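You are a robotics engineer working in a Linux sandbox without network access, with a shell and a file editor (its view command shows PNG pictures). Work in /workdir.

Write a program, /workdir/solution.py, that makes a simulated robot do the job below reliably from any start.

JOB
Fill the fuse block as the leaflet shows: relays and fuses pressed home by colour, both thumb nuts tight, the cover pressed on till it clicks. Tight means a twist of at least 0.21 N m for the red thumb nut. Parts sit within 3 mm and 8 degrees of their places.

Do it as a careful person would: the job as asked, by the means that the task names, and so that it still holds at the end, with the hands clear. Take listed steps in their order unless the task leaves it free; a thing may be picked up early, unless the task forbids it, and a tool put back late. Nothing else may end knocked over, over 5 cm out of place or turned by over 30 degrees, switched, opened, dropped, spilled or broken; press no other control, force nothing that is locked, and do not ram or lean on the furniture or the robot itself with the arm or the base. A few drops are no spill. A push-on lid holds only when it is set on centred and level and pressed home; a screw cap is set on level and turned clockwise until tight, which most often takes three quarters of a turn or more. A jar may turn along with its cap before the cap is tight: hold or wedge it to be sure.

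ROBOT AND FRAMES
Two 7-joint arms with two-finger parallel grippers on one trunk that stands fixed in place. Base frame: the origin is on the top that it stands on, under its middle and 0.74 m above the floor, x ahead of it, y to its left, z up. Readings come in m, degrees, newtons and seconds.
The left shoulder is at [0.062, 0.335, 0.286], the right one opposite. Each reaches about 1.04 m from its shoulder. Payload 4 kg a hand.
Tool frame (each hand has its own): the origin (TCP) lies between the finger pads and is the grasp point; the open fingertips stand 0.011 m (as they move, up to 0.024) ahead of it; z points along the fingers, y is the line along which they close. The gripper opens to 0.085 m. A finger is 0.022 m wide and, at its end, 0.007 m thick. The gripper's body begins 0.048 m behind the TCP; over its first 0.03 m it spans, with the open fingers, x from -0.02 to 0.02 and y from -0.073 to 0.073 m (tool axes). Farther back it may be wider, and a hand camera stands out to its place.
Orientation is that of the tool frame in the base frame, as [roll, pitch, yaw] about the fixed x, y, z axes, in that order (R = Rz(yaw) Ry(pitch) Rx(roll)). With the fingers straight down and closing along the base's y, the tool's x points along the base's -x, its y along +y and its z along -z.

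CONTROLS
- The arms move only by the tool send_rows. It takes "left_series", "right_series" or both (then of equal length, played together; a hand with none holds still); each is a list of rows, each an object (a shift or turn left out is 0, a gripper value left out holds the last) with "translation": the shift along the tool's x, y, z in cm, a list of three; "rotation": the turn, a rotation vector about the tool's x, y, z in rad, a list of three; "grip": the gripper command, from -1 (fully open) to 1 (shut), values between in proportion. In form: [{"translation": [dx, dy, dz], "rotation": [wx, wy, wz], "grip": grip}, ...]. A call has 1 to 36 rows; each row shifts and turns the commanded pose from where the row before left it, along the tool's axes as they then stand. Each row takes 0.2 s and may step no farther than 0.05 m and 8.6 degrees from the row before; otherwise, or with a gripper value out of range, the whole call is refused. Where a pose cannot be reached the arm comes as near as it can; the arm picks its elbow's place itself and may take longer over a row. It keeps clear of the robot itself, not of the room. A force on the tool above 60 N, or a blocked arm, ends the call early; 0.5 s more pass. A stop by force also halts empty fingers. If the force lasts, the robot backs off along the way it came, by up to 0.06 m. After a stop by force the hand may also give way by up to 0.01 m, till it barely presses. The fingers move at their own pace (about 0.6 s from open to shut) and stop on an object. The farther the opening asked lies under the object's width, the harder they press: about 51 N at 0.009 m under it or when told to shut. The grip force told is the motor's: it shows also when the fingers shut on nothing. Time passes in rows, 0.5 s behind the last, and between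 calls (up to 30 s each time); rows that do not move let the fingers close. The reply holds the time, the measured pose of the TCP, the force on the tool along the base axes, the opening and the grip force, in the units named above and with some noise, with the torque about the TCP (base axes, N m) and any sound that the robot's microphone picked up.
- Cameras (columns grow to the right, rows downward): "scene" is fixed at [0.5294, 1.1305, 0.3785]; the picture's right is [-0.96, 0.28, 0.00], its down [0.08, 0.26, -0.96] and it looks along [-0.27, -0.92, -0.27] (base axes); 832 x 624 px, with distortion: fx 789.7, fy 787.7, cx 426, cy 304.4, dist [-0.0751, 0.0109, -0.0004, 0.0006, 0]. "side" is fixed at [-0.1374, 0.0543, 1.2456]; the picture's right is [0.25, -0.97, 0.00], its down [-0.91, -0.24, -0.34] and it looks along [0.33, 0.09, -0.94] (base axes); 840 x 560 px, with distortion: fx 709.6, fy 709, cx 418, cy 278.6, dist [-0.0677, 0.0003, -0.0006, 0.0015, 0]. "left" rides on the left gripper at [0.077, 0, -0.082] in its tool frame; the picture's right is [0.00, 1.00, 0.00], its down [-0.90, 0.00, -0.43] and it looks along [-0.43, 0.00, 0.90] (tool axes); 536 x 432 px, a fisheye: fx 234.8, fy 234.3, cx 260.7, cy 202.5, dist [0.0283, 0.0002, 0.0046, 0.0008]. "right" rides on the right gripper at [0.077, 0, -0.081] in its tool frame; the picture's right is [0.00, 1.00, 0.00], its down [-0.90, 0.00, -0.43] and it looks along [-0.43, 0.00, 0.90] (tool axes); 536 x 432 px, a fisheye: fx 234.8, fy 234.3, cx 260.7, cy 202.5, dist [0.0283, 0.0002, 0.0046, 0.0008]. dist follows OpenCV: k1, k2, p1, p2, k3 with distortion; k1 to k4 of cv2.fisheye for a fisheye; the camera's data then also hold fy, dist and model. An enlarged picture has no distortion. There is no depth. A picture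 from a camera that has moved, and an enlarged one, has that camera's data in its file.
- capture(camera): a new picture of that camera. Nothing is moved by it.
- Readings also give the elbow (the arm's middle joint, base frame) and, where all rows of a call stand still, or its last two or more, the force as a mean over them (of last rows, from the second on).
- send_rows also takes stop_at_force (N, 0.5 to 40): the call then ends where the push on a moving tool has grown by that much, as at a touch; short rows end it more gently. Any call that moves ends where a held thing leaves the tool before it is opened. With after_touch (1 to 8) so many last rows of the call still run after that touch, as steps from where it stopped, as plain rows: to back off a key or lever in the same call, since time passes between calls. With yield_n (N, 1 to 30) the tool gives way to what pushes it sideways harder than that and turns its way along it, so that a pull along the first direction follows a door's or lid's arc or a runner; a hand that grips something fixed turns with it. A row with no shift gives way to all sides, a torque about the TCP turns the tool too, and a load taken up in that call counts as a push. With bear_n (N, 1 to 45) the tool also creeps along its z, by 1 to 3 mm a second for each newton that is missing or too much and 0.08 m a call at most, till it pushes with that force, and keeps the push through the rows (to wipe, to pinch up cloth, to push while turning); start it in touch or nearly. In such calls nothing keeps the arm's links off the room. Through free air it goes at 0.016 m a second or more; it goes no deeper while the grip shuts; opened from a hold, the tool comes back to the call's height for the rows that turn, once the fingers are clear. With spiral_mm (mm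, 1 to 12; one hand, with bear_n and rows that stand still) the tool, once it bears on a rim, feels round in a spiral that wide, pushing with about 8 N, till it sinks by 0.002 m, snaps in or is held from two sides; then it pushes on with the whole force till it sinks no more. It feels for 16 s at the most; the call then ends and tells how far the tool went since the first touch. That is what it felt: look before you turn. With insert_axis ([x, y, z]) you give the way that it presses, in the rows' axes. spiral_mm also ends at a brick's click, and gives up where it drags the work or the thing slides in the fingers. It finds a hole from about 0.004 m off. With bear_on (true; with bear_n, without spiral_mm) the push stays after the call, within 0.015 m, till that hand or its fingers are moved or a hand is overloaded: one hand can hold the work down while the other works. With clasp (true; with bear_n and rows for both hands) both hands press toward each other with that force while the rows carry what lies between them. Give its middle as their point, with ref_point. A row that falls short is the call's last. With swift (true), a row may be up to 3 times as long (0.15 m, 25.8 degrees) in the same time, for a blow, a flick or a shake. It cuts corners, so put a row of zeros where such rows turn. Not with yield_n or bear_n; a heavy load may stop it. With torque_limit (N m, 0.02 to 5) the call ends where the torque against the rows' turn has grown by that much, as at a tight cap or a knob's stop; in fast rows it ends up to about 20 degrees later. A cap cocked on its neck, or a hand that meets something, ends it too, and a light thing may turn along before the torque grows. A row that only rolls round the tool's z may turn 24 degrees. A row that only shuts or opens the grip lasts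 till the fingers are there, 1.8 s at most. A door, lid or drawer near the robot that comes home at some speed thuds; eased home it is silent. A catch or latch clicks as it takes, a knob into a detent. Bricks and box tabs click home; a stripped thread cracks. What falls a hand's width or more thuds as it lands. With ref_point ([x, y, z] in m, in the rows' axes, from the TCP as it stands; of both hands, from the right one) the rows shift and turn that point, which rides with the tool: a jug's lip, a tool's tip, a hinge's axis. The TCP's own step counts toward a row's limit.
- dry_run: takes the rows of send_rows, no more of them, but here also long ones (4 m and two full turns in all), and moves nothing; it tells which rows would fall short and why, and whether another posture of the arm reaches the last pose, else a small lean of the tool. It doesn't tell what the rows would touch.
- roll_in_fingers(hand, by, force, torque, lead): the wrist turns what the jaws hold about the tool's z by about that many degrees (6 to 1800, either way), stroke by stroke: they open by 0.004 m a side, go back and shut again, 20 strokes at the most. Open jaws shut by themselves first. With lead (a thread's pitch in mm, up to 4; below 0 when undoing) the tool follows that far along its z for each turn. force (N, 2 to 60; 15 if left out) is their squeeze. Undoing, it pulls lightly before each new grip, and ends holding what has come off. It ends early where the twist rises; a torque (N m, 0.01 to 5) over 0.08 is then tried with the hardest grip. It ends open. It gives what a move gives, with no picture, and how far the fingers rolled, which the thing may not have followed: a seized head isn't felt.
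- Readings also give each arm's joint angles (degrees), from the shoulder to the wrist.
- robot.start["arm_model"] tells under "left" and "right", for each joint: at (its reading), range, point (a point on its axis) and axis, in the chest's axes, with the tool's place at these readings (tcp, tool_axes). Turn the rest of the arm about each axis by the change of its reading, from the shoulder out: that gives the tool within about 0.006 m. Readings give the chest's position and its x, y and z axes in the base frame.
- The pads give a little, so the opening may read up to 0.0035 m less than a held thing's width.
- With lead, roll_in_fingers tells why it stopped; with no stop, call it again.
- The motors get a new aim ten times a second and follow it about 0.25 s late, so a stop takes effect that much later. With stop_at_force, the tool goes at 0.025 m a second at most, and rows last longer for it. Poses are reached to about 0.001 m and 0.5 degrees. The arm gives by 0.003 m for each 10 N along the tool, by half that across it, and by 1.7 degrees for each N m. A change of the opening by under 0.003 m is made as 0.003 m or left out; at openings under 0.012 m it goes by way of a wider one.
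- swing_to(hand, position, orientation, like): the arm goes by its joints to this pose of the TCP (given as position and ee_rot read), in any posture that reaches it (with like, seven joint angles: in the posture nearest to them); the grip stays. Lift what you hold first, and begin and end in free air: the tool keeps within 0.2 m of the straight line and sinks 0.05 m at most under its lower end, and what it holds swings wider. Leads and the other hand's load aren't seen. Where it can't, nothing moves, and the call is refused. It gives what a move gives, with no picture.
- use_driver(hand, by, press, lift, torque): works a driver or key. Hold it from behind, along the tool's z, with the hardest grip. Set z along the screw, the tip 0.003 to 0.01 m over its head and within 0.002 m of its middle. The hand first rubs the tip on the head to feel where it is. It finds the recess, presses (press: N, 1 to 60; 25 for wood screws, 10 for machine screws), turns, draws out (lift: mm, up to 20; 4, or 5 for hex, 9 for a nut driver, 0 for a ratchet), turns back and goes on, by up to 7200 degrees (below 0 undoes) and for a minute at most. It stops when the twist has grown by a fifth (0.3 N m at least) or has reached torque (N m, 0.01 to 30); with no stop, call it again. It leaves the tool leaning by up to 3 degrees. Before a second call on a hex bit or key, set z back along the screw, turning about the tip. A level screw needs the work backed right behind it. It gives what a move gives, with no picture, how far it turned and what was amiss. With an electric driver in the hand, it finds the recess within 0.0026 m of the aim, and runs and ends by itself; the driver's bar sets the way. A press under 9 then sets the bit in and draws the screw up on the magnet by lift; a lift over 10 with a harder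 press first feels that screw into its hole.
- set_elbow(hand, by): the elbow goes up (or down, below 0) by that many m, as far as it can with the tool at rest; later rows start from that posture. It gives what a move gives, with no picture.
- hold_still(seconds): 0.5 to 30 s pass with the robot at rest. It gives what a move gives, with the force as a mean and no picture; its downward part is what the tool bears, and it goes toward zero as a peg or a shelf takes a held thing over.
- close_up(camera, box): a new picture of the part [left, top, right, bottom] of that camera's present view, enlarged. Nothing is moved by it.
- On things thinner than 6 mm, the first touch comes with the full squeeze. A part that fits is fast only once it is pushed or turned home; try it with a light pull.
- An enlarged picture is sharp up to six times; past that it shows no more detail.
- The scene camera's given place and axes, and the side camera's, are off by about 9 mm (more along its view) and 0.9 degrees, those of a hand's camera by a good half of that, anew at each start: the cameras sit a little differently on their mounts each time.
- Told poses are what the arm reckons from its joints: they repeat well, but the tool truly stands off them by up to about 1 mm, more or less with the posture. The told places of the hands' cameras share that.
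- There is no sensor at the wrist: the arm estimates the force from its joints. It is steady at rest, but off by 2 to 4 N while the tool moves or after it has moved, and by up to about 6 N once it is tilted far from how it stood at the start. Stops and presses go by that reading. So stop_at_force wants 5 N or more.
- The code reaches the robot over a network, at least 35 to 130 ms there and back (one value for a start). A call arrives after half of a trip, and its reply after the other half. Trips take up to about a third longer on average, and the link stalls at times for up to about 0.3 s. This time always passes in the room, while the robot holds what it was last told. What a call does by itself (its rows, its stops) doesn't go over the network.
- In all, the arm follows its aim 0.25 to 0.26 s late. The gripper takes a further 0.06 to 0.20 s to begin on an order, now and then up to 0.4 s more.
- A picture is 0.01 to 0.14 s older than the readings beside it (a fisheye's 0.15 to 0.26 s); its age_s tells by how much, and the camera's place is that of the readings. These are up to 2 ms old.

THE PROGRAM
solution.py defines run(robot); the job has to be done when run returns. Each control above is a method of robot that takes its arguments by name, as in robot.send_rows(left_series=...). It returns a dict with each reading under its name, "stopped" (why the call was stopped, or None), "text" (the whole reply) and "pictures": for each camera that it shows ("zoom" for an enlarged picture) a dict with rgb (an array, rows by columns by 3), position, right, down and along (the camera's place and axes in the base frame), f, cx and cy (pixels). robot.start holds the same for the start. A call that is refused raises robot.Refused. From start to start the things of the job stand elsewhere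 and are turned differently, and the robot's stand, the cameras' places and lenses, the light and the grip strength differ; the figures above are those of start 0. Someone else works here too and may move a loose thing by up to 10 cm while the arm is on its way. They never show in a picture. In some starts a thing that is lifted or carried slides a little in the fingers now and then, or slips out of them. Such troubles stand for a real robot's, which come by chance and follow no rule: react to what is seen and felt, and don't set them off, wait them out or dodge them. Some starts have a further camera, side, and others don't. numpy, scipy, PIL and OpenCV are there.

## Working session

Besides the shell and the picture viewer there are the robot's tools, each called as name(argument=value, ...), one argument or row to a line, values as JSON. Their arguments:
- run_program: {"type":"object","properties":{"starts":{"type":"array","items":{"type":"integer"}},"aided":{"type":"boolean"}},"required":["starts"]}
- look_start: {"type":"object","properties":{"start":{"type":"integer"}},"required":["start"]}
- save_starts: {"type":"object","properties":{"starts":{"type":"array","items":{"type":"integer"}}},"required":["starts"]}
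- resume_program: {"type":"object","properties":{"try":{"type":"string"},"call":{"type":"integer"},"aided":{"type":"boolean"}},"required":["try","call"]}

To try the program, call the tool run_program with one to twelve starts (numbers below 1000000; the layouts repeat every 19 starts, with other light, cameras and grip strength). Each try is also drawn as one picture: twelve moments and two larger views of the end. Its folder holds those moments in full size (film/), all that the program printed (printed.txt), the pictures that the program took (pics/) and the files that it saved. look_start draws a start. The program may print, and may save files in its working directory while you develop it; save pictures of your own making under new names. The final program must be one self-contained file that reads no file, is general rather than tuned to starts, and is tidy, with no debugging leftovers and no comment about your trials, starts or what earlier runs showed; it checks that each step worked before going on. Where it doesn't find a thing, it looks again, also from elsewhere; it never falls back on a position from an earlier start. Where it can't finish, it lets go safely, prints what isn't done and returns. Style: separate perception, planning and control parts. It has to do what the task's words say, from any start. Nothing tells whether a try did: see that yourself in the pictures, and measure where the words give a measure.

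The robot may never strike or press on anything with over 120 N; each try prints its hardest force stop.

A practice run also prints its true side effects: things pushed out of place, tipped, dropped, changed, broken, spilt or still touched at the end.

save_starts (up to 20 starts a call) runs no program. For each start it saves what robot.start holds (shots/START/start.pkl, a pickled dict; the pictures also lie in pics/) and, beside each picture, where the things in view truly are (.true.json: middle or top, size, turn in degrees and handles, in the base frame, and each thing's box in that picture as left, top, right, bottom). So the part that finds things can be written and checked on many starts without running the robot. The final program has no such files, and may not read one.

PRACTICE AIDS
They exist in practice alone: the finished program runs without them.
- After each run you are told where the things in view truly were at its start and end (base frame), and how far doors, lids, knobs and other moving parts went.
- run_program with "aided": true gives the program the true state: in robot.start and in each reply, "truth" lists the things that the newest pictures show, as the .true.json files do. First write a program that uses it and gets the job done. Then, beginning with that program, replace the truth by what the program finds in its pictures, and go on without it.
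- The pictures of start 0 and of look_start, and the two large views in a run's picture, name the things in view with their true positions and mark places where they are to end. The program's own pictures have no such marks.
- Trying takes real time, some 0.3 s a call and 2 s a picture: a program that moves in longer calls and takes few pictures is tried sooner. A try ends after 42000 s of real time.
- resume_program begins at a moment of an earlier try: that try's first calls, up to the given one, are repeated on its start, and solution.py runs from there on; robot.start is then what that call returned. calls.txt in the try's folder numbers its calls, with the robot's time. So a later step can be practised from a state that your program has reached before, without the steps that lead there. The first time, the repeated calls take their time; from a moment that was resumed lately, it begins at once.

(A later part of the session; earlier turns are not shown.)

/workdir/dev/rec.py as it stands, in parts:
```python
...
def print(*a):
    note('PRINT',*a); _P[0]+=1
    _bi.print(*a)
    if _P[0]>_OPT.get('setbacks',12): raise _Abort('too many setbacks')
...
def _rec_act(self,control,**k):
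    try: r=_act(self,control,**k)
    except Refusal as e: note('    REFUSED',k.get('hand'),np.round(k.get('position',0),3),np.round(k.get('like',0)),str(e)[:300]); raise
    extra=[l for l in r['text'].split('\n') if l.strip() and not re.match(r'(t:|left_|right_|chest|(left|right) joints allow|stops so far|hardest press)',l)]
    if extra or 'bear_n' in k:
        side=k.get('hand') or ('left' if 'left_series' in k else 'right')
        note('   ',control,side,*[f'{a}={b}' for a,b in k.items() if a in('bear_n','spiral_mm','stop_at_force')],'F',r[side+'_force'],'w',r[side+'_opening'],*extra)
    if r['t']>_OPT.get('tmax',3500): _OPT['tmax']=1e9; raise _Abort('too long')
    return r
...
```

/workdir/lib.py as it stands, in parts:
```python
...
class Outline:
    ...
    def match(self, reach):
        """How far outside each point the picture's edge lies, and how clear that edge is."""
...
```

View /tmp/v.png

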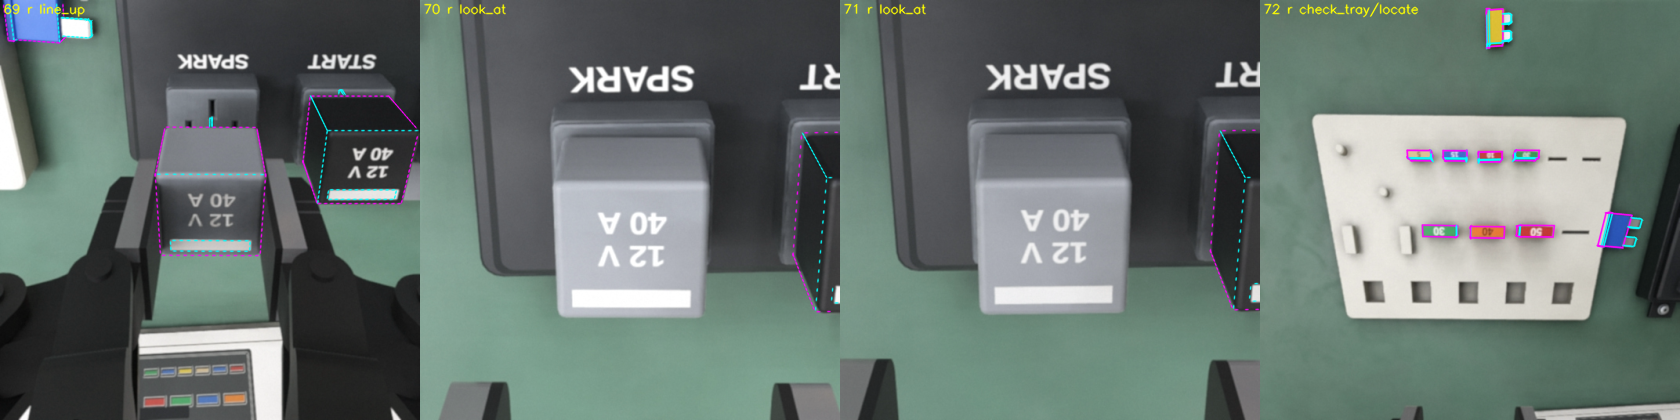

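```bash
cd /workdir && cat src/44_grips.py
```

```text
# ======================================================================================
# Planning: grips, and how a part gets from where it lies to its seat
# ======================================================================================

HOVER = 70 * MM
PAD_WIDTH = 22 * MM
RELEASE = 6 * MM                # how much wider than a fitted part the jaws open to leave it
LEAST_DEPTH = 5 * MM            # of a grip from above; the pads squeeze a part out of a shallower one
LEAST_BITE = 5                  # square mm on which each pad has to bear
SURE_PAD = np.float32([(9.5, -36), (9.5, -1.5), (-9.5, -1.5), (-9.5, -36)])    # a pad less its rim, in mm


@dataclass(eq=False)
class Grip:
    """How the jaws take a part: the tool's pose in the part's frame."""
    pose: np.ndarray
    width: float
    cost: float = 0.0
    play: float = 8 * MM

    @property
    def opening(self):
        return self.width + self.play


def grip_round(shape, tips, cost=0.0):
    """The grip with the fingertips at a pose in a shape's frame, centred on what is between the pads.

    None if the pads would hardly get hold of the body.
    """
    back = invert(tips)
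    x, y, z = carry(back, shape.skeleton).T
    held = y[(np.abs(x) < PAD_WIDTH / 2) & (z < -0.3 * MM)]
    if len(held) < 6 or np.ptp(held) > 0.07:
        return None
    corners = [carry(back, np.vstack(solid.rings)) / MM for solid in shape.solids if solid.role == 'body']
    bite = min(sum(bearing_area(points * [1, side, 1], (side * held).max() / MM) for points in corners) for side in (1, -1))
    if bite < LEAST_BITE:
        return None
    return Grip(tips @ shift(y=(held.min() + held.max()) / 2, z=-tip_reach(np.ptp(held))), np.ptp(held), cost + 40 / bite)


def bearing_area(corners, pad):
    """The area in which a pad at some y bears on a solid; all in mm, from the middle between the fingertips."""
    face = corners[np.abs(corners[:, 1] - pad) < 1.2]
    if len(face) < 3 or corners[:, 1].max() > pad + 1.2:
        return 0.0
    return cv2.intersectConvexConvex(cv2.convexHull(np.float32(face[:, ::2])), SURE_PAD)[0]


@functools.cache
def fitting_grips(kind):
    """The grips from above with which a part can be put into its seat."""
    yaws = {NUT: range(0, 360, 30), RELAY: range(0, 360, 90)}.get(kind, (0, 180))
    most = {NUT: 0, BLADE: 50, COVER: 40}.get(kind, 30)
    shares = [share for share in (1, 0.8, 0.55) if share * kind.hold_depth > LEAST_DEPTH]
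    grips = []
    for yaw, lean, share in itertools.product(yaws, range(-most, most + 1, 10), shares):
        depth, slope = share * kind.hold_depth, np.radians(abs(lean))
        corner = np.sign(lean) * min(PAD_WIDTH / 2, depth / 2 / max(np.tan(slope), 0.01))
        tips = (downward([0, 0, kind.shape.high[2] - depth], yaw) @ shift(x=-corner)
                @ turn('y', lean) @ shift(x=np.sign(lean) * PAD_WIDTH / 2))
        grips.append(grip_round(kind.shape, tips, abs(lean) / 3 + 16 * (1 - share) ** 2))
    return [grip for grip in grips if grip]


def lifting_grips(part):
    """The grips with which a part can be lifted from the way it lies."""
    shape, grips = part.kind.shape, []
    corners = carry(part.pose, shape.body_corners) - part.middle
    if part.kind is not NUT:
        closings = [axis for axis in part.pose[:3, :3].T if abs(axis[2]) < 0.6]
    elif abs(part.pose[2, 2]) > 0.95:
        closings = [turn('z', heading)[:3, 0] for heading in range(0, 180, 30)]
    else:
        closings = [unit(np.cross(UP, part.pose[:3, 2]))]
    height = np.ptp(corners[:, 2])
    levels = (0.4 * MM, 1.2 * MM) if height < 10 * MM else (0.15 * height, 0.6 * height)
    for closing, level, side, lean in itertools.product(closings, levels, (1, -1), (0, 15, -15, 30, -30, 45, -45)):
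        across = side * unit(closing * [1, 1, abs(closing[2]) > 0.09])
        down = unit(across[2] * across - UP)
        lowest_line = frame(part.middle, np.c_[np.cross(across, down), across, down]) @ shift(z=(corners @ down).max() - level)
        for offset in np.sign(lean) * np.array([4, 0, -4, -8, -12]) if lean else (0, 6, -6, 12.1, -12.1):
            tips = lowest_line @ shift(x=offset * MM) @ turn('y', lean) @ shift(x=np.sign(lean) * PAD_WIDTH / 2)
            grips.append(grip_round(shape, invert(part.pose) @ tips, abs(lean) / 6))
    return [replace(grip, cost=grip.cost + extra, play=play * MM) for grip in grips if grip for play, extra in ((8, 0), (4, 5))]


def dragging_grips(part):
    """The poses in which the shut fingers are just over a part, to press on it and drag it along."""
    top, grips = [*part.middle[:2], carry(part.pose, part.kind.shape.corners)[:, 2].max()], []
    for yaw, (lean, offset) in itertools.product(range(0, 360, 30), ((0, 0), (0, 7), (0, -7), (20, 0), (-20, 0), (40, 0), (-40, 0))):
        pose = fingertips_over(top, downward((0, 0, 0), yaw, lean)) @ shift(x=offset * MM)
        grips.append(Grip(invert(part.pose) @ pose, 0.0, abs(lean) / 6 + abs(offset) / 4, 0.0))
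    return grips


def fingertips_over(point, attitude):
    """The tool's pose, turned in some way, with the lowest bit of the shut hand just over a point."""
    corners = carry(attitude, hand_shape(0).corners)
    return frame(point + 0.5 * MM * UP - corners[corners[:, 2] < corners[:, 2].min() + 0.1 * MM].mean(0)) @ attitude


def grips_for(purpose, part):
    return fitting_grips(part.kind) if purpose == 'fit' else dragging_grips(part) if purpose == 'drag' else lifting_grips(part)


def leaves_room(giving, taking):
    """Whether the other hand can take a part with its grip while one hand holds it; the fingertips may just touch."""
    return taking.pose[:3, 2] @ giving.pose[:3, 2] < 0.4 and all(
        room([(hand_shape(first), giving.pose)], [(hand_shape(second), backed(taking.pose, 1.7 * MM))], MM) > 0.7 * MM
        for first, second in ((giving.width, taking.width), (giving.width, taking.opening), (giving.opening, taking.width)))


def upward(pose):
    """The steepest way up for a tool that does not lead along the line on which its jaws close."""
    return unit(UP - pose[2, 1] * pose[:3, 1])


def above(pose, height):
    return frame(height * upward(pose)) @ pose


def backed(pose, distance):
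    return pose @ shift(z=-distance)


def swept(shape, pose, way):
    """A shape at some places along a straight shift."""
    return [(shape, frame(way * share) @ pose) for share in np.linspace(0, 1, int(np.linalg.norm(way) / (8 * MM)))[1:]]


def cheapest(options, rest_of_cost, limit=np.inf):
    """An option of nearly the least total cost, and that cost; the rest is only worked out where it matters.

    options: pairs of a first cost and an option.
    """
    best = None
    for cost, option in sorted(options, key=lambda pair: pair[0]):
        if cost >= limit - 1.5 * (best is not None):
            break
        total = cost + rest_of_cost(option)
        if total < limit:
            best, limit = option, total
    return best, limit if best is not None else np.inf


@dataclass
class Pick:
    """An arm goes for a part, to 'fit' it, 'pass' it to the other hand, or 'move' or 'drag' it to a better place."""
    arm: 'Arm'
    part: Part
    grip: Grip
    purpose: str

    @property
    def pose(self):
        return self.part.pose @ self.grip.pose

    @property
    def way_out(self):
        """The direction in which the hand comes back; a part in a slot has to come straight up."""
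        return upward(self.pose) if self.part.pose[2, 2] > 0.8 else -self.pose[:3, 2]

    def drawn_back(self, distance):
        return frame(distance * self.way_out) @ self.pose


class Planner:
    """Chooses arms and grips. Costs are in the units of a posture's strain."""
    DETOURS = {'fit': 0.0, 'pass': 9.0, 'move': 30.0, 'drag': 34.0}

    def __init__(self, arms, scene):
        self.arms, self.scene = arms, scene
        self.tried = []     # tool poses that have had their turn
        self.chance = np.random.default_rng(0)

    def posture_cost(self, arm, pose, start):
        """The cost of the postures for a short straight way to a pose."""
        first = stance(arm, start)
        last = first and stance(arm, pose)
        if not last or np.abs(first.joints - last.joints).max() > 40:
            return np.inf
        gaps = [gap_between(pose, other) for other in self.tried if np.abs(other - pose)[:3, 3].max() < 8 * MM]
        apart = arms_apart(arm, first.joints, arm.partner, arm.partner.home.joints)
        return (max(first.strain, last.strain) + first.travel / 90 + 400 * max(0.0, 0.135 - apart)
                + 5 * sum(angle < 8 for _, angle in gaps)
                + 10 * sum(np.abs(first.joints - joints).max() < 20 for joints in arm.barred))

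    @staticmethod
    def crowding(grip, drawn_back, bodies, held=()):
        """The cost of the tight places on the open hand's way to a grip."""
        way = [(hand_shape(grip.opening), drawn_back(gap * MM)) for gap in (0, 3, 15, 32, 50, 70)]
        shut = [(hand_shape(grip.width), drawn_back(0))]
        if min(lowest(shut + way), room(shut + way[:1], bodies, MM)) < 0 or room(way[:1], held, MM) < 0.3 * MM:
            return np.inf
        least = room(way[1:], bodies, 3 * MM)
        from_robot = room(way[-1:], [body for body in bodies if body[0] in (ARM_BASE, TRUNK)], 12 * MM)
        return 2 * (3 - least / MM) + 12 - from_robot / MM if least > 0.4 * MM else np.inf

    def seating(self, arm, seat, grip):
        """The pose in the block's frame in which an arm with that grip seats a part, and its cost."""
        def tool(pose):
            return self.scene.block @ pose @ grip.pose

        def first_cost(pose):
            cost = self.posture_cost(arm, tool(pose), above(tool(pose), HOVER))
            return cost + abs(stance(arm, tool(pose)).joints[6]) / 40 if seat.kind is NUT and cost < np.inf else cost

        poses = [seat.pose @ turn('z', twin) for twin in seat.kind.twins]
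        bodies = self.scene.bodies(loose=False) if seat.kind is COVER else self.scene.bodies()
        return cheapest([(first_cost(pose), pose) for pose in poses], lambda pose: self.crowding(
            Grip(grip.pose, grip.width, play=RELEASE), functools.partial(above, tool(pose)), bodies))

    def fitting_ways(self, seat):
        """For each arm, the grips with which it can fill a seat, and how much more than the best each costs."""
        grips = fitting_grips(seat.kind)
        if seat.kind is NUT:
            costs = {arm: self.seating(arm, seat, grips[0])[1] for arm in self.arms}
            ways = {arm: [(grip.cost + costs[arm], grip) for grip in grips] for arm in self.arms}
        else:
            ways = {arm: [(grip.cost + self.seating(arm, seat, grip)[1], grip) for grip in grips] for arm in self.arms}
        least = min(cost for arm in ways for cost, _ in ways[arm])
        return {arm: sorted(((cost - least, grip) for cost, grip in ways[arm] if cost < np.inf), key=lambda way: way[0])
                for arm in ways}

    def pick_for(self, seat):
        """The best way to go for one of the loose parts that belong in a seat, or None."""
        parts, ways = self.scene.loose_for(seat), self.fitting_ways(seat)
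        if not any(ways.values()):
            raise Setback('neither hand can get at the seat')
        best, limit = self.useful_pick(parts, ways)
        for (purpose, plan), part in itertools.product((('move', self.lifting_pick), ('drag', self.dragging_pick)), parts):
            if limit > self.DETOURS[purpose]:
                pick, cost = plan(part, grips_for(purpose, part), limit - self.DETOURS[purpose])
                best, limit = pick or best, min(cost + self.DETOURS[purpose], limit)
        self.tried += [best.pose] if best else []
        return best

    def adjusted(self, pick, pose):
        """A pick fitted anew to its part, as near as can be to a tool pose; None if it is no longer free."""
        picks = [replace(pick, grip=grip) for grip in grips_for(pick.purpose, pick.part) if grip.play == pick.grip.play]
        nearest = min(picks, key=lambda other: np.dot(gap_between(other.pose, pose), (1 / MM, 1)), default=None)
        return nearest if nearest and self.pick_cost(nearest) < np.inf else None

    def pick_cost(self, pick):
        cost = self.posture_cost(pick.arm, pick.pose, pick.drawn_back(HOVER))
        if cost == np.inf:
            return cost
        cost += 40 * max(0.0, 0.7 - pick.part.quality)
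        cost += self.crowding(pick.grip, pick.drawn_back, self.scene.bodies(without=pick.part), [pick.part.body])
        if cost < np.inf and self.scene.is_wedged(pick.part):
            return np.inf if pick.purpose == 'drag' else cost + self.steadying(pick)[1] / 2
        return cost

    def lifting_pick(self, part, grips, limit):
        """The best pick that just lifts a part, and its cost, if that is under a limit."""
        return cheapest([(grip.cost, Pick(arm, part, grip, 'move')) for grip in grips for arm in self.arms], self.pick_cost, limit)

    def dragging_pick(self, part, grips, limit):
        """The best pick that drags a part into the open, and its cost, if that is under a limit."""
        ways = self.drag_ways(part)
        least = min((cost for cost, _ in ways), default=np.inf)

        def rest_of_cost(pick):
            cost = self.pick_cost(pick)
            return cost if cost == np.inf else cost + self.drag_way(pick, ways)[1] - least

        return cheapest([(grip.cost + least, Pick(arm, part, grip, 'drag')) for grip in grips for arm in self.arms], rest_of_cost, limit)

    def drag_ways(self, part):
        """The free level shifts of a part, each after its cost: that of the way, and of lifting it from the end."""
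        bodies, bench, shape = self.scene.bodies(without=part), self.scene.bench, part.kind.shape
        raised, grips, found = shift(z=2 * MM) @ part.pose, lifting_grips(part), []
        tightest = min(room([(shape, raised)], bodies), MM) - 0.3 * MM
        ways = [length * turn('z', heading)[:3, 0] for length in (0.03, 0.05, 0.08, 0.11) for heading in range(0, 360, 30)]
        clearances = pick_pixels(bench.clearances(bodies, bench_edge=True), bench.cells(part.middle + ways)[:, ::-1])
        for way, clear in zip(ways, clearances):
            if clear > shape.radius and room(swept(shape, raised, way), bodies) > tightest:
                lifting = self.lifting_pick(replace(part, pose=frame(way) @ part.pose), grips, 20)[1]
                found.append((100 * max(0.05 - clear, 0) + 30 * np.linalg.norm(way) + min(lifting, 25), way))
        return found

    def drag_way(self, pick, ways):
        """The best of a part's ways along which the dragging hand gets too, and its cost."""
        bodies = self.scene.bodies(without=pick.part)

        def hand_cost(way):
            cost = self.posture_cost(pick.arm, frame(way) @ pick.pose, pick.pose) / 4
            return cost if cost < np.inf and room(swept(hand_shape(0), pick.pose, way), bodies) > MM else np.inf

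        return cheapest(ways, hand_cost)

    def steadying(self, pick):
        """The tool pose in which the other hand holds the tray down while a part is pulled out of it, and its cost."""
        arm, shut, options = pick.arm.partner, Grip(UPRIGHT, 0.0, play=0.0), []
        pulling = [(hand_shape(pick.grip.opening), pick.drawn_back(gap)) for gap in (0, 0.025, 0.05)]
        joints = stance(pick.arm, pick.pose).joints
        for distance, heading in itertools.product((0.03, 0.05), range(0, 360, 30)):
            spot = np.r_[pick.part.middle[:2], TRAY_TOP] + distance * turn('z', heading)[:3, 0]
            pushed, pulled = (TRAY.high[:2] + [[1], [-1]] * point[:2] for point in carry(invert(self.scene.tray), [spot, pick.part.middle]))
            leverage = (pushed / pulled).min()      # about the tray's edges
            attitudes = [tipped(heading + 180, lean) @ downward((0, 0, 0), heading + yaw) for lean in (35, 50) for yaw in range(0, 360, 90)]
            options += [(50 * (1 - leverage), fingertips_over(spot, attitude)) for attitude in attitudes if leverage > 0.45]

        def rest_of_cost(pose):
            cost = self.posture_cost(arm, pose, backed(pose, HOVER))
            if (cost == np.inf or arms_apart(arm, stance(arm, pose).joints, pick.arm, joints) < 0.115
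                    or room([(hand_shape(0), backed(pose, gap)) for gap in (0, HOVER)], pulling) < 6 * MM):
                return np.inf
            return cost + self.crowding(shut, functools.partial(backed, pose), self.scene.bodies())

        return cheapest(options, rest_of_cost)

    def useful_pick(self, parts, ways):
        """The best pick after which the part can be fitted, straight away or by the other hand."""
        options = [(cost, Pick(arm, part, grip, 'fit')) for part in parts if part.pose[2, 2] > 0.8
                   for arm in self.arms for cost, grip in ways[arm]]
        best, limit = cheapest(options, self.pick_cost)
        options = [(self.DETOURS['pass'] + grip.cost + ways[arm.partner][0][0], Pick(arm, part, grip, 'pass'))
                   for part in parts if limit > self.DETOURS['pass'] and part.pose[2, 2] <= 0.8
                   for grip in lifting_grips(part) for arm in self.arms if ways[arm.partner] and grip.cost < 11]
        passing, cost = cheapest(options, lambda pick: self.passing_cost(pick, ways[pick.arm.partner]), limit)
        return (passing, cost) if passing else (best, limit)

    def passing_cost(self, pick, ways):
        upright = [grip for grip in fitting_grips(pick.part.kind) if grip.pose[2, 2] < -0.999]
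        shallowest = max(grip.pose[2, 3] for grip in upright)
        if not any(leaves_room(pick.grip, grip) for grip in upright if grip.pose[2, 3] > shallowest - 0.1 * MM):
            return np.inf
        cost = self.pick_cost(pick)
        taking = (dear for dear, grip in ways if cost < np.inf and leaves_room(pick.grip, grip))
        return cost + next(taking, np.inf) - ways[0][0]

    def meeting(self, giver, giving, ways):
        """The pose in which a hand best holds a part out, and the other hand's grip on it."""
        options = []
        for cost, grip in itertools.islice((way for way in ways if leaves_room(giving, way[1])), 4):
            inward = unit(grip.pose[:3, 2] - giving.pose[:3, 2]) * giver.outward
            total = giving.pose[:3, 2] + grip.pose[:3, 2]
            down = unit(total) if np.linalg.norm(total) > 0.3 else unit(np.cross(inward, giving.pose[:3, 1]))
            axes = np.array([np.cross(inward, -down), inward, -down])
            for x, z, roll in itertools.product((0.34, 0.42), (0.13, 0.19), range(0, 360, 30) if np.linalg.norm(total) < 0.3 else (0, 25, -25)):
                part = shift(x, 0, z) @ turn('y', roll) @ frame(axes=axes)
                options.append((cost + 30 * (z - 0.13) + (abs(roll) == 25), (part, grip)))
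        best, _ = cheapest(options, lambda option: self.meeting_cost(giver, giving, *option))
        if best is None:
            raise Setback('the hands find no way to meet')
        return best

    def taking(self, giver, ways, planned):
        """The grip near a planned tool pose with which the other hand takes over what a hand holds out, or None."""
        giving, part = giver.load_grip, giver.load_in_place.pose
        turns = [(cost, gap_between(part @ grip.pose, planned)[1], grip) for cost, grip in ways]
        options = [(cost + angle / 5, grip) for cost, angle, grip in turns if angle < 25]
        return cheapest(options, lambda grip: 0.0 if leaves_room(giving, grip) else np.inf)[0]

    def meeting_cost(self, giver, giving, part, taking):
        hands = [(giver, giving), (giver.partner, taking)]
        cost = sum(self.posture_cost(arm, part @ grip.pose, backed(part @ grip.pose, HOVER)) for arm, grip in hands)
        bodies = [(hand_shape(grip.opening), backed(part @ grip.pose, gap)) for _, grip in hands for gap in (0, HOVER)]
        return cost if cost < np.inf and min(lowest(bodies), room(bodies, self.scene.bodies())) > 25 * MM else np.inf

    def showing(self, arm):
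        """Tool poses at which an arm shows the part in its hand to the other one, and that one looks at it."""
        tips = arm.load_grip.pose @ shift(z=tip_reach(arm.load_width))
        looks = [(0.0, Grip(backed(tips @ turn('x', side) @ turn('z', roll), 0.06), 0.02))
                 for side in (90, -90) for roll in (0, 180)]
        part, look = self.meeting(arm, arm.load_grip, looks)
        return part @ arm.load_grip.pose, part @ look.pose

    def resting_place(self, arm, seat):
        """Where an arm can lay its part on the bare bench, if possible so that it can go on to its seat."""
        load, grip, shape = arm.load, arm.load_grip, arm.load.kind.shape
        options, bodies = [], self.scene.bodies()
        spots = self.scene.free_spots(min(shape.radius, 0.07))[:40]
        for rest, twin, heading in itertools.product(load.kind.rests, load.kind.twins, range(0, 360, 30)):
            pose = turn('z', heading) @ rest @ turn('z', twin) @ frame(-shape.middle)
            lean = 1 + (pose @ grip.pose)[2, 2]
            if lean < 0.4:
                low = lowest([(shape, pose), (hand_shape(grip.width), pose @ grip.pose)])
                options += [(number / 4 + 10 * np.linalg.norm(spot - arm.pose[:2, 3]) + 10 * lean + self.chance.uniform(0, 4),
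                             Part(load.kind, load.colour, shift(*spot, 0.7 * MM - low) @ pose, 1.0))
                            for number, spot in enumerate(spots)]
        places = (Pick(arm, part, grip, 'move') for _, part in sorted(options, key=lambda pair: pair[0]))
        places = (place for place in places if self.pick_cost(place) < 8 and room([place.part.body], bodies) > 10 * MM)
        places, ways = list(itertools.islice(places, 8)), self.fitting_ways(seat)
        if not places:
            raise Setback(f'there is no place to set the {load} down')
        return next((place for place in places if self.useful_pick([place.part], ways)[1] < 24), places[0])
```

```bash
cd /workdir && cat src/60_control.py; grep -h -E "line_up" runs/03[017]_*/log.txt | awk '{print}' | sed -E 's/.*block //' | tr -d '[]' | awk '{if($1=="None") n++; else {d=sqrt($1*$1+$2*$2); b=int(d/0.4); h[b]++}} END{print "none",n; for(k=0;k<8;k++) print k*0.4,h[k]}'
```

```text
# ======================================================================================
# Control: one arm with its gripper and camera
# ======================================================================================

class Link:
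    """The robot and its newest readings."""

    def __init__(self, robot):
        self.robot = robot
        self.reading = robot.start
        self.clicks = 0     # how many snaps and clicks have been heard
        self.busy = None    # the arm that moved last

    def act(self, control, **arguments):
        try:
            self.reading = getattr(self.robot, control)(**arguments)
        except self.robot.Refused as refusal:
            raise Refusal(f'{control} was refused: {refusal}') from None
        self.clicks += bool(re.search(r'heard:.*(snap|click)', self.reading['text']))
        return self.reading


class Arm:
    """One arm. It keeps track of the pose that it was last told, from which rows count."""
    WIDE_OPEN = 0.085

    def __init__(self, link, side):
        start = link.robot.start
        chest = frame(start['chest position'], np.array(start['chest axes']).T)
        self.link, self.side, self.partner = link, side, None
        self.outward = 1 if side == 'left' else -1
        self.chain = Chain(start['arm_model'][side], chest)
        self.home = stance(self, downward([0.3, 0.66 * self.outward, 0.36], 30 * self.outward))
        self.aim = self.pose
        self.mount, self.gains = NOMINAL_MOUNT, np.ones(3)
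        self.block = None       # the block's pose as this arm reckons it
        self.load = None        # the part in the fingers, with its pose in the tool's frame
        self.load_width = 0.0
        self.barred = []        # postures to which no way was found

    def read(self, name):
        return self.link.reading[f'{self.side}_{name}']

    @property
    def pose(self):
        axes = Rotation.from_euler('xyz', self.read('ee_rot'), degrees=True).as_matrix()
        return frame(self.read('position'), axes)

    @property
    def joints(self):
        return np.array(self.read('joint angles'))

    @property
    def opening(self):
        return self.read('opening')

    @property
    def holding(self):
        return self.load is not None and self.opening > 2 * MM

    @property
    def load_grip(self):
        return Grip(invert(self.load.pose), self.load_width)

    @property
    def load_in_place(self):
        return replace(self.load, pose=self.pose @ self.load.pose)

    def bodies(self, pose):
        """The hand and what it holds, with the tool at a pose."""
        held = [(self.load.kind.shape, pose @ self.load.pose)] if self.load else []
        return [(hand_shape(self.opening), pose), *held]

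    def rows_for(self, poses):
        moves = [invert(a) @ b for a, b in zip([self.aim] + poses, poses)]
        return [{'translation': (move[:3, 3] * 100).tolist(),
                 'rotation': rotation_of(move).tolist()} for move in moves]

    def send(self, poses, opening=None, **options):
        """Aim the tool at the poses in turn; returns why it was stopped, or None."""
        rows = self.rows_for(poses)
        if opening is not None:
            rows[0]['grip'] = float(np.clip(1 - 2 * opening / self.WIDE_OPEN, -1, 1))
        self.link.busy = self
        stopped = self.link.act('send_rows', **{f'{self.side}_series': rows}, **options)['stopped']
        self.aim = self.pose if stopped else poses[-1]
        return stopped

    def follow(self, poses, **options):
        """Move the tool through the poses, as far as it gets; returns why it was stopped, or None."""
        for first in range(0, len(poses), 36):
            if stopped := self.send(poses[first:first + 36], **options):
                return stopped
            distance, angle = gap_between(self.aim, self.pose)
            if distance > 4 * MM or angle > 2:
                self.relax()
        return None

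    def relax(self):
        """Aim at where the tool is, which ends any push."""
        self.swing(Stance(self, self.pose, self.joints, 0))

    def slide(self, goal, stride=0.04, rest=0, **options):
        """Go straight to a pose that has to be reached."""
        stopped = self.follow(straight(self.aim, goal, stride) + [goal] * rest, **options)
        if stopped or self.aim is not goal and gap_between(self.aim, goal)[0] > MM:
            raise Setback(f'the {self.side} hand did not get through: {stopped or "it fell short"}')

    def withdraw(self, direction, distance):
        """Draw the hand back, slowly at first, and come to rest."""
        clear, back = (frame(length * direction) @ self.aim for length in (15 * MM, max(distance, 20 * MM)))
        self.follow(straight(self.aim, clear, 6 * MM) + straight(clear, back, 0.02) + [back] * 2)

    @contextlib.contextmanager
    def reaching_in(self, way_out):
        """Whatever happens meanwhile, the hand comes back afterwards in a direction."""
        start = self.aim
        try:
            yield
        finally:
            self.withdraw(way_out, (start - self.aim)[:3, 3] @ way_out)

    def bear(self, force, seconds, **options):
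        """Creep straight down until something bears a light force, and leave off again."""
        self.send([self.aim] * round(seconds / 0.2), bear_n=force, insert_axis=(-self.aim[2, :3]).tolist(), **options)
        self.relax()

    def push_down(self, start, joints, force):
        """Push straight down under a pose. The arm gives sideways as well as upwards, so it aims against both."""
        aim = self.chain.sag(joints, -force * UP) @ shift(z=(self.pose - start)[2, 3]) @ start
        self.send(straight(self.aim, aim, 4 * MM) + [aim] * 2)

    def press(self, forces):
        """Push with each force in turn, until something clicks or the tool swerves; returns how far it sank after the first."""
        start, joints, clicks, heights = self.aim, self.joints, self.link.clicks, []
        for force in forces:
            self.push_down(start, joints, force)
            heights.append(self.pose[2, 3])
            note('   press', force, ((self.pose - start)[:3, 3] / MM).round(1), self.read('force'))
            if self.link.clicks > clicks or np.linalg.norm((self.pose - start)[:2, 3]) > 2.5 * MM:
                break
        self.relax()
        return heights[0] - heights[-1]

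    def roll(self, degrees, torque, lead):
        """Turn what is between the jaws, stroke by stroke; tells whether the twist rose to the torque."""
        reply = self.link.act('roll_in_fingers', hand=self.side, by=degrees, force=15, torque=torque, lead=lead)
        self.relax()
        return 'rose to the torque' in reply['text']

    def grip(self, opening):
        self.send([self.aim], opening)

    def let_go(self, opening):
        self.grip(opening)
        self.load = None

    def settle(self):
        """Stand still until a picture no longer lags behind the readings."""
        self.follow([self.aim] * 2)

    def swing(self, goal):
        self.link.busy = self
        angles = Rotation.from_matrix(goal.pose[:3, :3]).as_euler('xyz', degrees=True)
        stopped = self.link.act('swing_to', hand=self.side, position=goal.pose[:3, 3].tolist(),
                                orientation=angles.tolist(), like=goal.joints.tolist())['stopped']
        self.aim = self.pose if stopped else goal.pose
        if stopped:
            raise Setback(f'the {self.side} arm was stopped: {stopped}')

    def view_of(self, picture):
        view = View(picture, self.pose, self.mount, self.opening, self.gains)
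        view.hands.append((hand_shape(self.partner.opening), self.partner.pose))
        return view

    def wide_view(self):
        return self.view_of(self.link.robot.capture(camera=self.side)['pictures'][self.side])

    def close_view(self, target, width):
        """An enlarged picture, about that wide at the target."""
        whole = self.view_of(self.link.robot.start['pictures'][self.side])
        half = max(whole.focal[0] * np.arctan(width / 2 / np.linalg.norm(target - whole.eye)), 24)
        middle = np.clip(whole.project(target), half, whole.size - 1 - half)
        window = np.r_[middle - half, middle + half].round().astype(int).tolist()
        return self.view_of(self.link.robot.close_up(camera=self.side, box=window)['pictures']['zoom'])
none 101
0 110
0.4 95
0.8 31
1.2 5
1.6 4
2 1
2.4 
2.8 
```

```bash
cd /workdir && grep -h "look_at" runs/03[017]_*/log.txt runs/02[279]_*/log.txt | sed -E 's/.*look_at //' | ./py -c "
import sys,re,collections,numpy as np
D=collections.defaultdict(list)
for l in sys.stdin:
    m=re.match(r'(.*) off \[(.*)\] ang (\S+) q (\S+)',l)
    D[m[1]].append([*map(float,m[2].split()),float(m[3]),float(m[4])])
for k,v in sorted(D.items()):
    v=np.array(v); print(k,len(v),'z',np.percentile(v[:,2],[0,50,95,100]).round(1),'q',np.percentile(v[:,4],[0,5,50]).round(2))
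"; grep -h PRINT runs/03[017]_*/log.txt | sed -E 's/.*PRINT [^:]*: //' | sed -E 's/(red|black|grey|green|blue|orange|yellow|beige|teal) //; s/left|right/X/g' | cut -c1-90 | sort | uniq -c | sort -rn
```

```text
beige blade fuse 21 z [-0.6  0.1  0.5  1. ] q [0.88 0.91 0.95]
black cover 24 z [-0.9  0.4  3.8  3.8] q [0.83 0.83 0.9 ]
black relay 48 z [-2.  -0.7 -0.1  0.8] q [0.85 0.89 0.95]
blue blade fuse 43 z [-0.5  0.1  1.1  1.3] q [0.81 0.9  0.93]
blue maxi fuse 24 z [-0.7 -0.2  0.5  0.6] q [0.91 0.92 0.95]
green blade fuse 20 z [-1.  -0.2  0.3  0.5] q [0.9  0.92 0.94]
green maxi fuse 24 z [-1.5 -0.1  0.2  0.8] q [0.9  0.91 0.94]
green relay 24 z [-1.5 -0.2  2.7  2.9] q [0.83 0.84 0.94]
grey relay 51 z [-0.9  0.6  3.6  5.6] q [0.7  0.8  0.89]
orange maxi fuse 24 z [-0.6  0.4  1.7  1.8] q [0.91 0.91 0.94]
red blade fuse 22 z [-0.6  0.2  0.8  0.9] q [0.9  0.92 0.94]
red maxi fuse 24 z [-0.7 -0.2  0.4  0.5] q [0.93 0.93 0.96]
red thumb nut 48 z [0.1 1.1 1.7 2.3] q [0.86 0.89 0.92]
teal main fuse 24 z [0.  1.2 1.6 1.8] q [0.87 0.88 0.9 ]
yellow blade fuse 21 z [-0.5  0.2  1.   1.9] q [0.87 0.88 0.95]
     11 neither hand can get at the seat
      7 the blade fuse is no longer where it was
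      6 the fuse block is not to be seen
      6 the fingers find no room at the part
      6 no such part is to be seen
      5 the X arm was stopped: stopped (X hand): the held thing X the tool; the commanded pose is 
      4 the thumb nut is no longer where it was
      3 the X hand did not get through: it fell short
      2 the relay is no longer where it was
      2 the part does not come to lie where it can be gripped
      2 the blade fuse has slipped out of the X hand
      2 the X arm finds no free way
      2 relay (SPARK), black cover (top)
      1 the thumb nut has slipped out of the X hand
      1 the relay is not home
      1 the relay has slipped out of the X hand
      1 the hands find no way to meet
      1 the cover has slipped out of the X hand
      1 the X arm cannot seat the blade fuse as it is held
      1 main fuse (125 A), red thumb nut (inner stud), red thumb nut (outer stud), black relay (MA
      1 cover (top)
      1 #980 t1986 v217 PRINT The fuse block is filled and covered.
      1 #953 t2042 v215 PRINT The fuse block is filled and covered.
      1 #935 t1978 v166 PRINT The fuse block is filled and covered.
      1 #873 t1940 v166 PRINT The fuse block is filled and covered.
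      1 #781 t1688 v143 PRINT The fuse block is filled and covered.
      1 #776 t1751 v141 PRINT The fuse block is filled and covered.
      1 #774 t1680 v149 PRINT The fuse block is filled and covered.
      1 #745 t1636 v142 PRINT The fuse block is filled and covered.
      1 #738 t1588 v142 PRINT The fuse block is filled and covered.
      1 #729 t1649 v132 PRINT The fuse block is filled and covered.
      1 #690 t1523 v130 PRINT The fuse block is filled and covered.
      1 #686 t1559 v126 PRINT The fuse block is filled and covered.
      1 #685 t1491 v126 PRINT The fuse block is filled and covered.
```

```bash
cd /workdir && grep -B9 -A12 -E "look_at black cover off \[.* 3\.[0-9]\]" runs/03[017]_*/log.txt runs/02[279]_*/log.txt | cut -c1-170 | head -60; cat ed.py
```

```text
runs/022_start51/log.txt-#871 t1876 v165 shut right w 14.1 for 13.0
runs/022_start51/log.txt-#877 t1889 v166 measure_load right 1 moved [ 0.  -0.2 -0.5] ang 0.1 q 0.82
runs/022_start51/log.txt-#877 t1889 v166 line_up top right lean 0 block None
runs/022_start51/log.txt-#879 t1893 v166     send_rows right bear_n=10 F [0.3, -4.3, 5.9] w 0.0141
runs/022_start51/log.txt-#880 t1894 v166 lowered [-0.2 -0.2  5.6]
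runs/022_start51/log.txt-#881 t1896 v166    press 12 [-0.2 -0.1  0. ] [1.8, -1.9, 11.7]
runs/022_start51/log.txt-#882 t1897 v166    press 20 [-0.2  0.  -0.1] [0.8, -2.3, 20.4]
runs/022_start51/log.txt-#883 t1898 v166     send_rows right F [0.8, -3.1, 26.3] w 0.0141 heard: snap
runs/022_start51/log.txt-#883 t1898 v166    press 27 [-0.4 -0.4 -1.1] [0.8, -3.1, 26.3]
runs/022_start51/log.txt:#887 t1902 v167 look_at black cover off [-0.8 -0.6  3.8] ang 0.4 q 0.90
runs/022_start51/log.txt-#892 t1909 v167    press 5 [ 0.1 -0.2  0.5] [0.9, 0.0, 7.3]
runs/022_start51/log.txt-#893 t1910 v167    press 12 [ 0.2 -0.2  0.5] [2.0, -0.7, 13.4]
runs/022_start51/log.txt-#894 t1911 v167    press 20 [ 0.1 -0.2  0.4] [0.7, -0.5, 22.2]
runs/022_start51/log.txt-#895 t1912 v167    press 27 [ 0.1 -0.1  0.4] [1.3, -1.5, 30.6]
runs/022_start51/log.txt-#896 t1914 v167    press 33 [ 0.1 -0.2  0.4] [0.5, -1.1, 36.9]
runs/022_start51/log.txt-#897 t1915 v167    press 39 [-0.  -0.1  0.3] [1.5, -2.0, 42.9]
runs/022_start51/log.txt-#898 t1916 v167    press 45 [ 0.1 -0.2  0.3] [0.7, -1.1, 49.4]
runs/022_start51/log.txt-#899 t1917 v167    press 51 [-0.  -0.2  0.3] [1.6, -1.4, 55.5]
runs/022_start51/log.txt:#904 t1922 v168 look_at black cover off [-0.8 -0.6  3.8] ang 0.5 q 0.89
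runs/022_start51/log.txt-#904 t1922 v168 PRINT black cover (top): the black cover is not home
runs/022_start51/log.txt-#904 t1922 v168 snapshot seat 18 real 1983
runs/022_start51/log.txt-#904 t1922 v168 pick_for == black cover (top): right fit at [ 0.313 -0.061  0.092] q0.84 up 1.00 lean 1 gripcost 0.0 
runs/022_start51/log.txt-#913 t1933 v170 shut right w 14.1 for 13.0
runs/022_start51/log.txt-#914 t1936 v170     send_rows right F [0.1, 0.0, -1.9] w 0.0141 heard: pop
runs/022_start51/log.txt-#917 t1947 v171 measure_load right 1 moved [-0.2 -0.1 -0.4] ang 0.2 q 0.83
runs/022_start51/log.txt-#917 t1947 v171 line_up top right lean 0 block None
runs/022_start51/log.txt-#919 t1951 v171     send_rows right bear_n=10 F [-0.6, 0.0, 8.1] w 0.0141
runs/022_start51/log.txt-#920 t1952 v171 lowered [0.3 0.9 5.6]
runs/022_start51/log.txt-#921 t1954 v171    press 12 [-0.2  0.   0. ] [1.1, -0.6, 11.1]
runs/022_start51/log.txt-#922 t1955 v171    press 20 [-0.1  0.  -0.1] [0.3, -1.2, 19.4]
runs/022_start51/log.txt-#923 t1956 v171     send_rows right F [-1.5, 1.0, 27.4] w 0.0141 heard: snap
runs/022_start51/log.txt-#923 t1956 v171    press 27 [-0.3  0.5 -1. ] [-1.5, 1.0, 27.4]
runs/022_start51/log.txt:#927 t1960 v172 look_at black cover off [-0.6  0.4  3.6] ang 0.3 q 0.90
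runs/022_start51/log.txt-#932 t1967 v172    press 5 [ 0.3 -0.3  0.8] [2.1, 1.5, 5.5]
runs/022_start51/log.txt-#933 t1968 v172    press 12 [ 0.2 -0.2  0.7] [0.8, 1.2, 14.1]
runs/022_start51/log.txt-#934 t1969 v172    press 20 [ 0.3 -0.2  0.7] [1.4, 0.2, 22.4]
runs/022_start51/log.txt-#935 t1971 v172    press 27 [ 0.2 -0.2  0.7] [0.8, 0.5, 28.7]
runs/022_start51/log.txt-#936 t1972 v172    press 33 [ 0.2 -0.2  0.7] [1.9, -0.2, 34.9]
runs/022_start51/log.txt-#937 t1973 v172    press 39 [ 0.2 -0.2  0.6] [1.0, -0.3, 43.5]
runs/022_start51/log.txt-#938 t1974 v172    press 45 [ 0.3 -0.2  0.6] [1.9, -1.0, 49.9]
runs/022_start51/log.txt-#939 t1976 v172    press 51 [ 0.2 -0.2  0.6] [1.2, -0.5, 56.1]
runs/022_start51/log.txt:#944 t1981 v173 look_at black cover off [-0.1  0.2  3.6] ang 0.2 q 0.90
runs/022_start51/log.txt-#944 t1981 v173 PRINT black cover (top): the black cover is not home
runs/022_start51/log.txt-#944 t1981 v173 snapshot seat 18 real 2044
runs/022_start51/log.txt-#944 t1981 v173 pick_for == black cover (top): right fit at [ 0.313 -0.061  0.091] q0.88 up 1.00 lean 0 gripcost 0.0 
runs/022_start51/log.txt-#953 t1991 v175 shut right w 14.1 for 13.0
runs/022_start51/log.txt-#954 t1994 v175     send_rows right F [1.9, -1.2, -2.5] w 0.0141 heard: pop
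runs/022_start51/log.txt-#957 t1996 v176 measure_load right 1 moved [-0.6 -0.1 -0.4] ang 0.2 q 0.84
runs/022_start51/log.txt-#957 t1996 v176 line_up top right lean 0 block None
runs/022_start51/log.txt-#959 t2000 v176     send_rows right bear_n=10 F [2.0, -0.5, 7.5] w 0.0141
runs/022_start51/log.txt-#960 t2001 v176 lowered [-0.1  0.9  5.8]
runs/022_start51/log.txt-#961 t2002 v176    press 12 [-0.2  0.   0. ] [3.2, -1.1, 11.3]
runs/022_start51/log.txt-#962 t2004 v176    press 20 [-0.1  0.  -0.1] [2.3, -1.1, 20.0]
runs/022_start51/log.txt-#963 t2005 v176     send_rows right F [2.7, -1.6, 27.0] w 0.0141 heard: snap
runs/022_start51/log.txt-#963 t2005 v176    press 27 [-0.4  0.2 -1.2] [2.7, -1.6, 27.0]
runs/022_start51/log.txt:#967 t2009 v177 look_at black cover off [-0.4  0.2  3.8] ang 0.3 q 0.91
runs/022_start51/log.txt-#972 t2016 v177    press 5 [0.5 0.1 0.7] [2.9, -1.2, 4.5]
runs/022_start51/log.txt-#973 t2017 v177    press 12 [0.6 0.1 0.6] [1.9, -1.8, 13.1]
runs/022_start51/log.txt-#974 t2018 v177    press 20 [0.5 0.1 0.6] [2.2, -2.4, 21.6]
runs/022_start51/log.txt-#975 t2019 v177    press 27 [0.6 0.2 0.6] [1.2, -2.6, 27.8]
class F:
    def __init__(s,p): s.p='/workdir/src/'+p if '/' not in p else p; s.s=open(s.p).read()
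    def rep(s,a,b):
        assert s.s.count(a)==1,(a,s.s.count(a)); s.s=s.s.replace(a,b); return s
    def cut(s,a,b,new):
        i=s.s.index(a); j=s.s.index(b,i) if b else len(s.s); s.s=s.s[:i]+new+s.s[j:]; return s
    def __enter__(s): return s
    def __exit__(s,t,*a):
        if t is None: open(s.p,'w').write(s.s)
```

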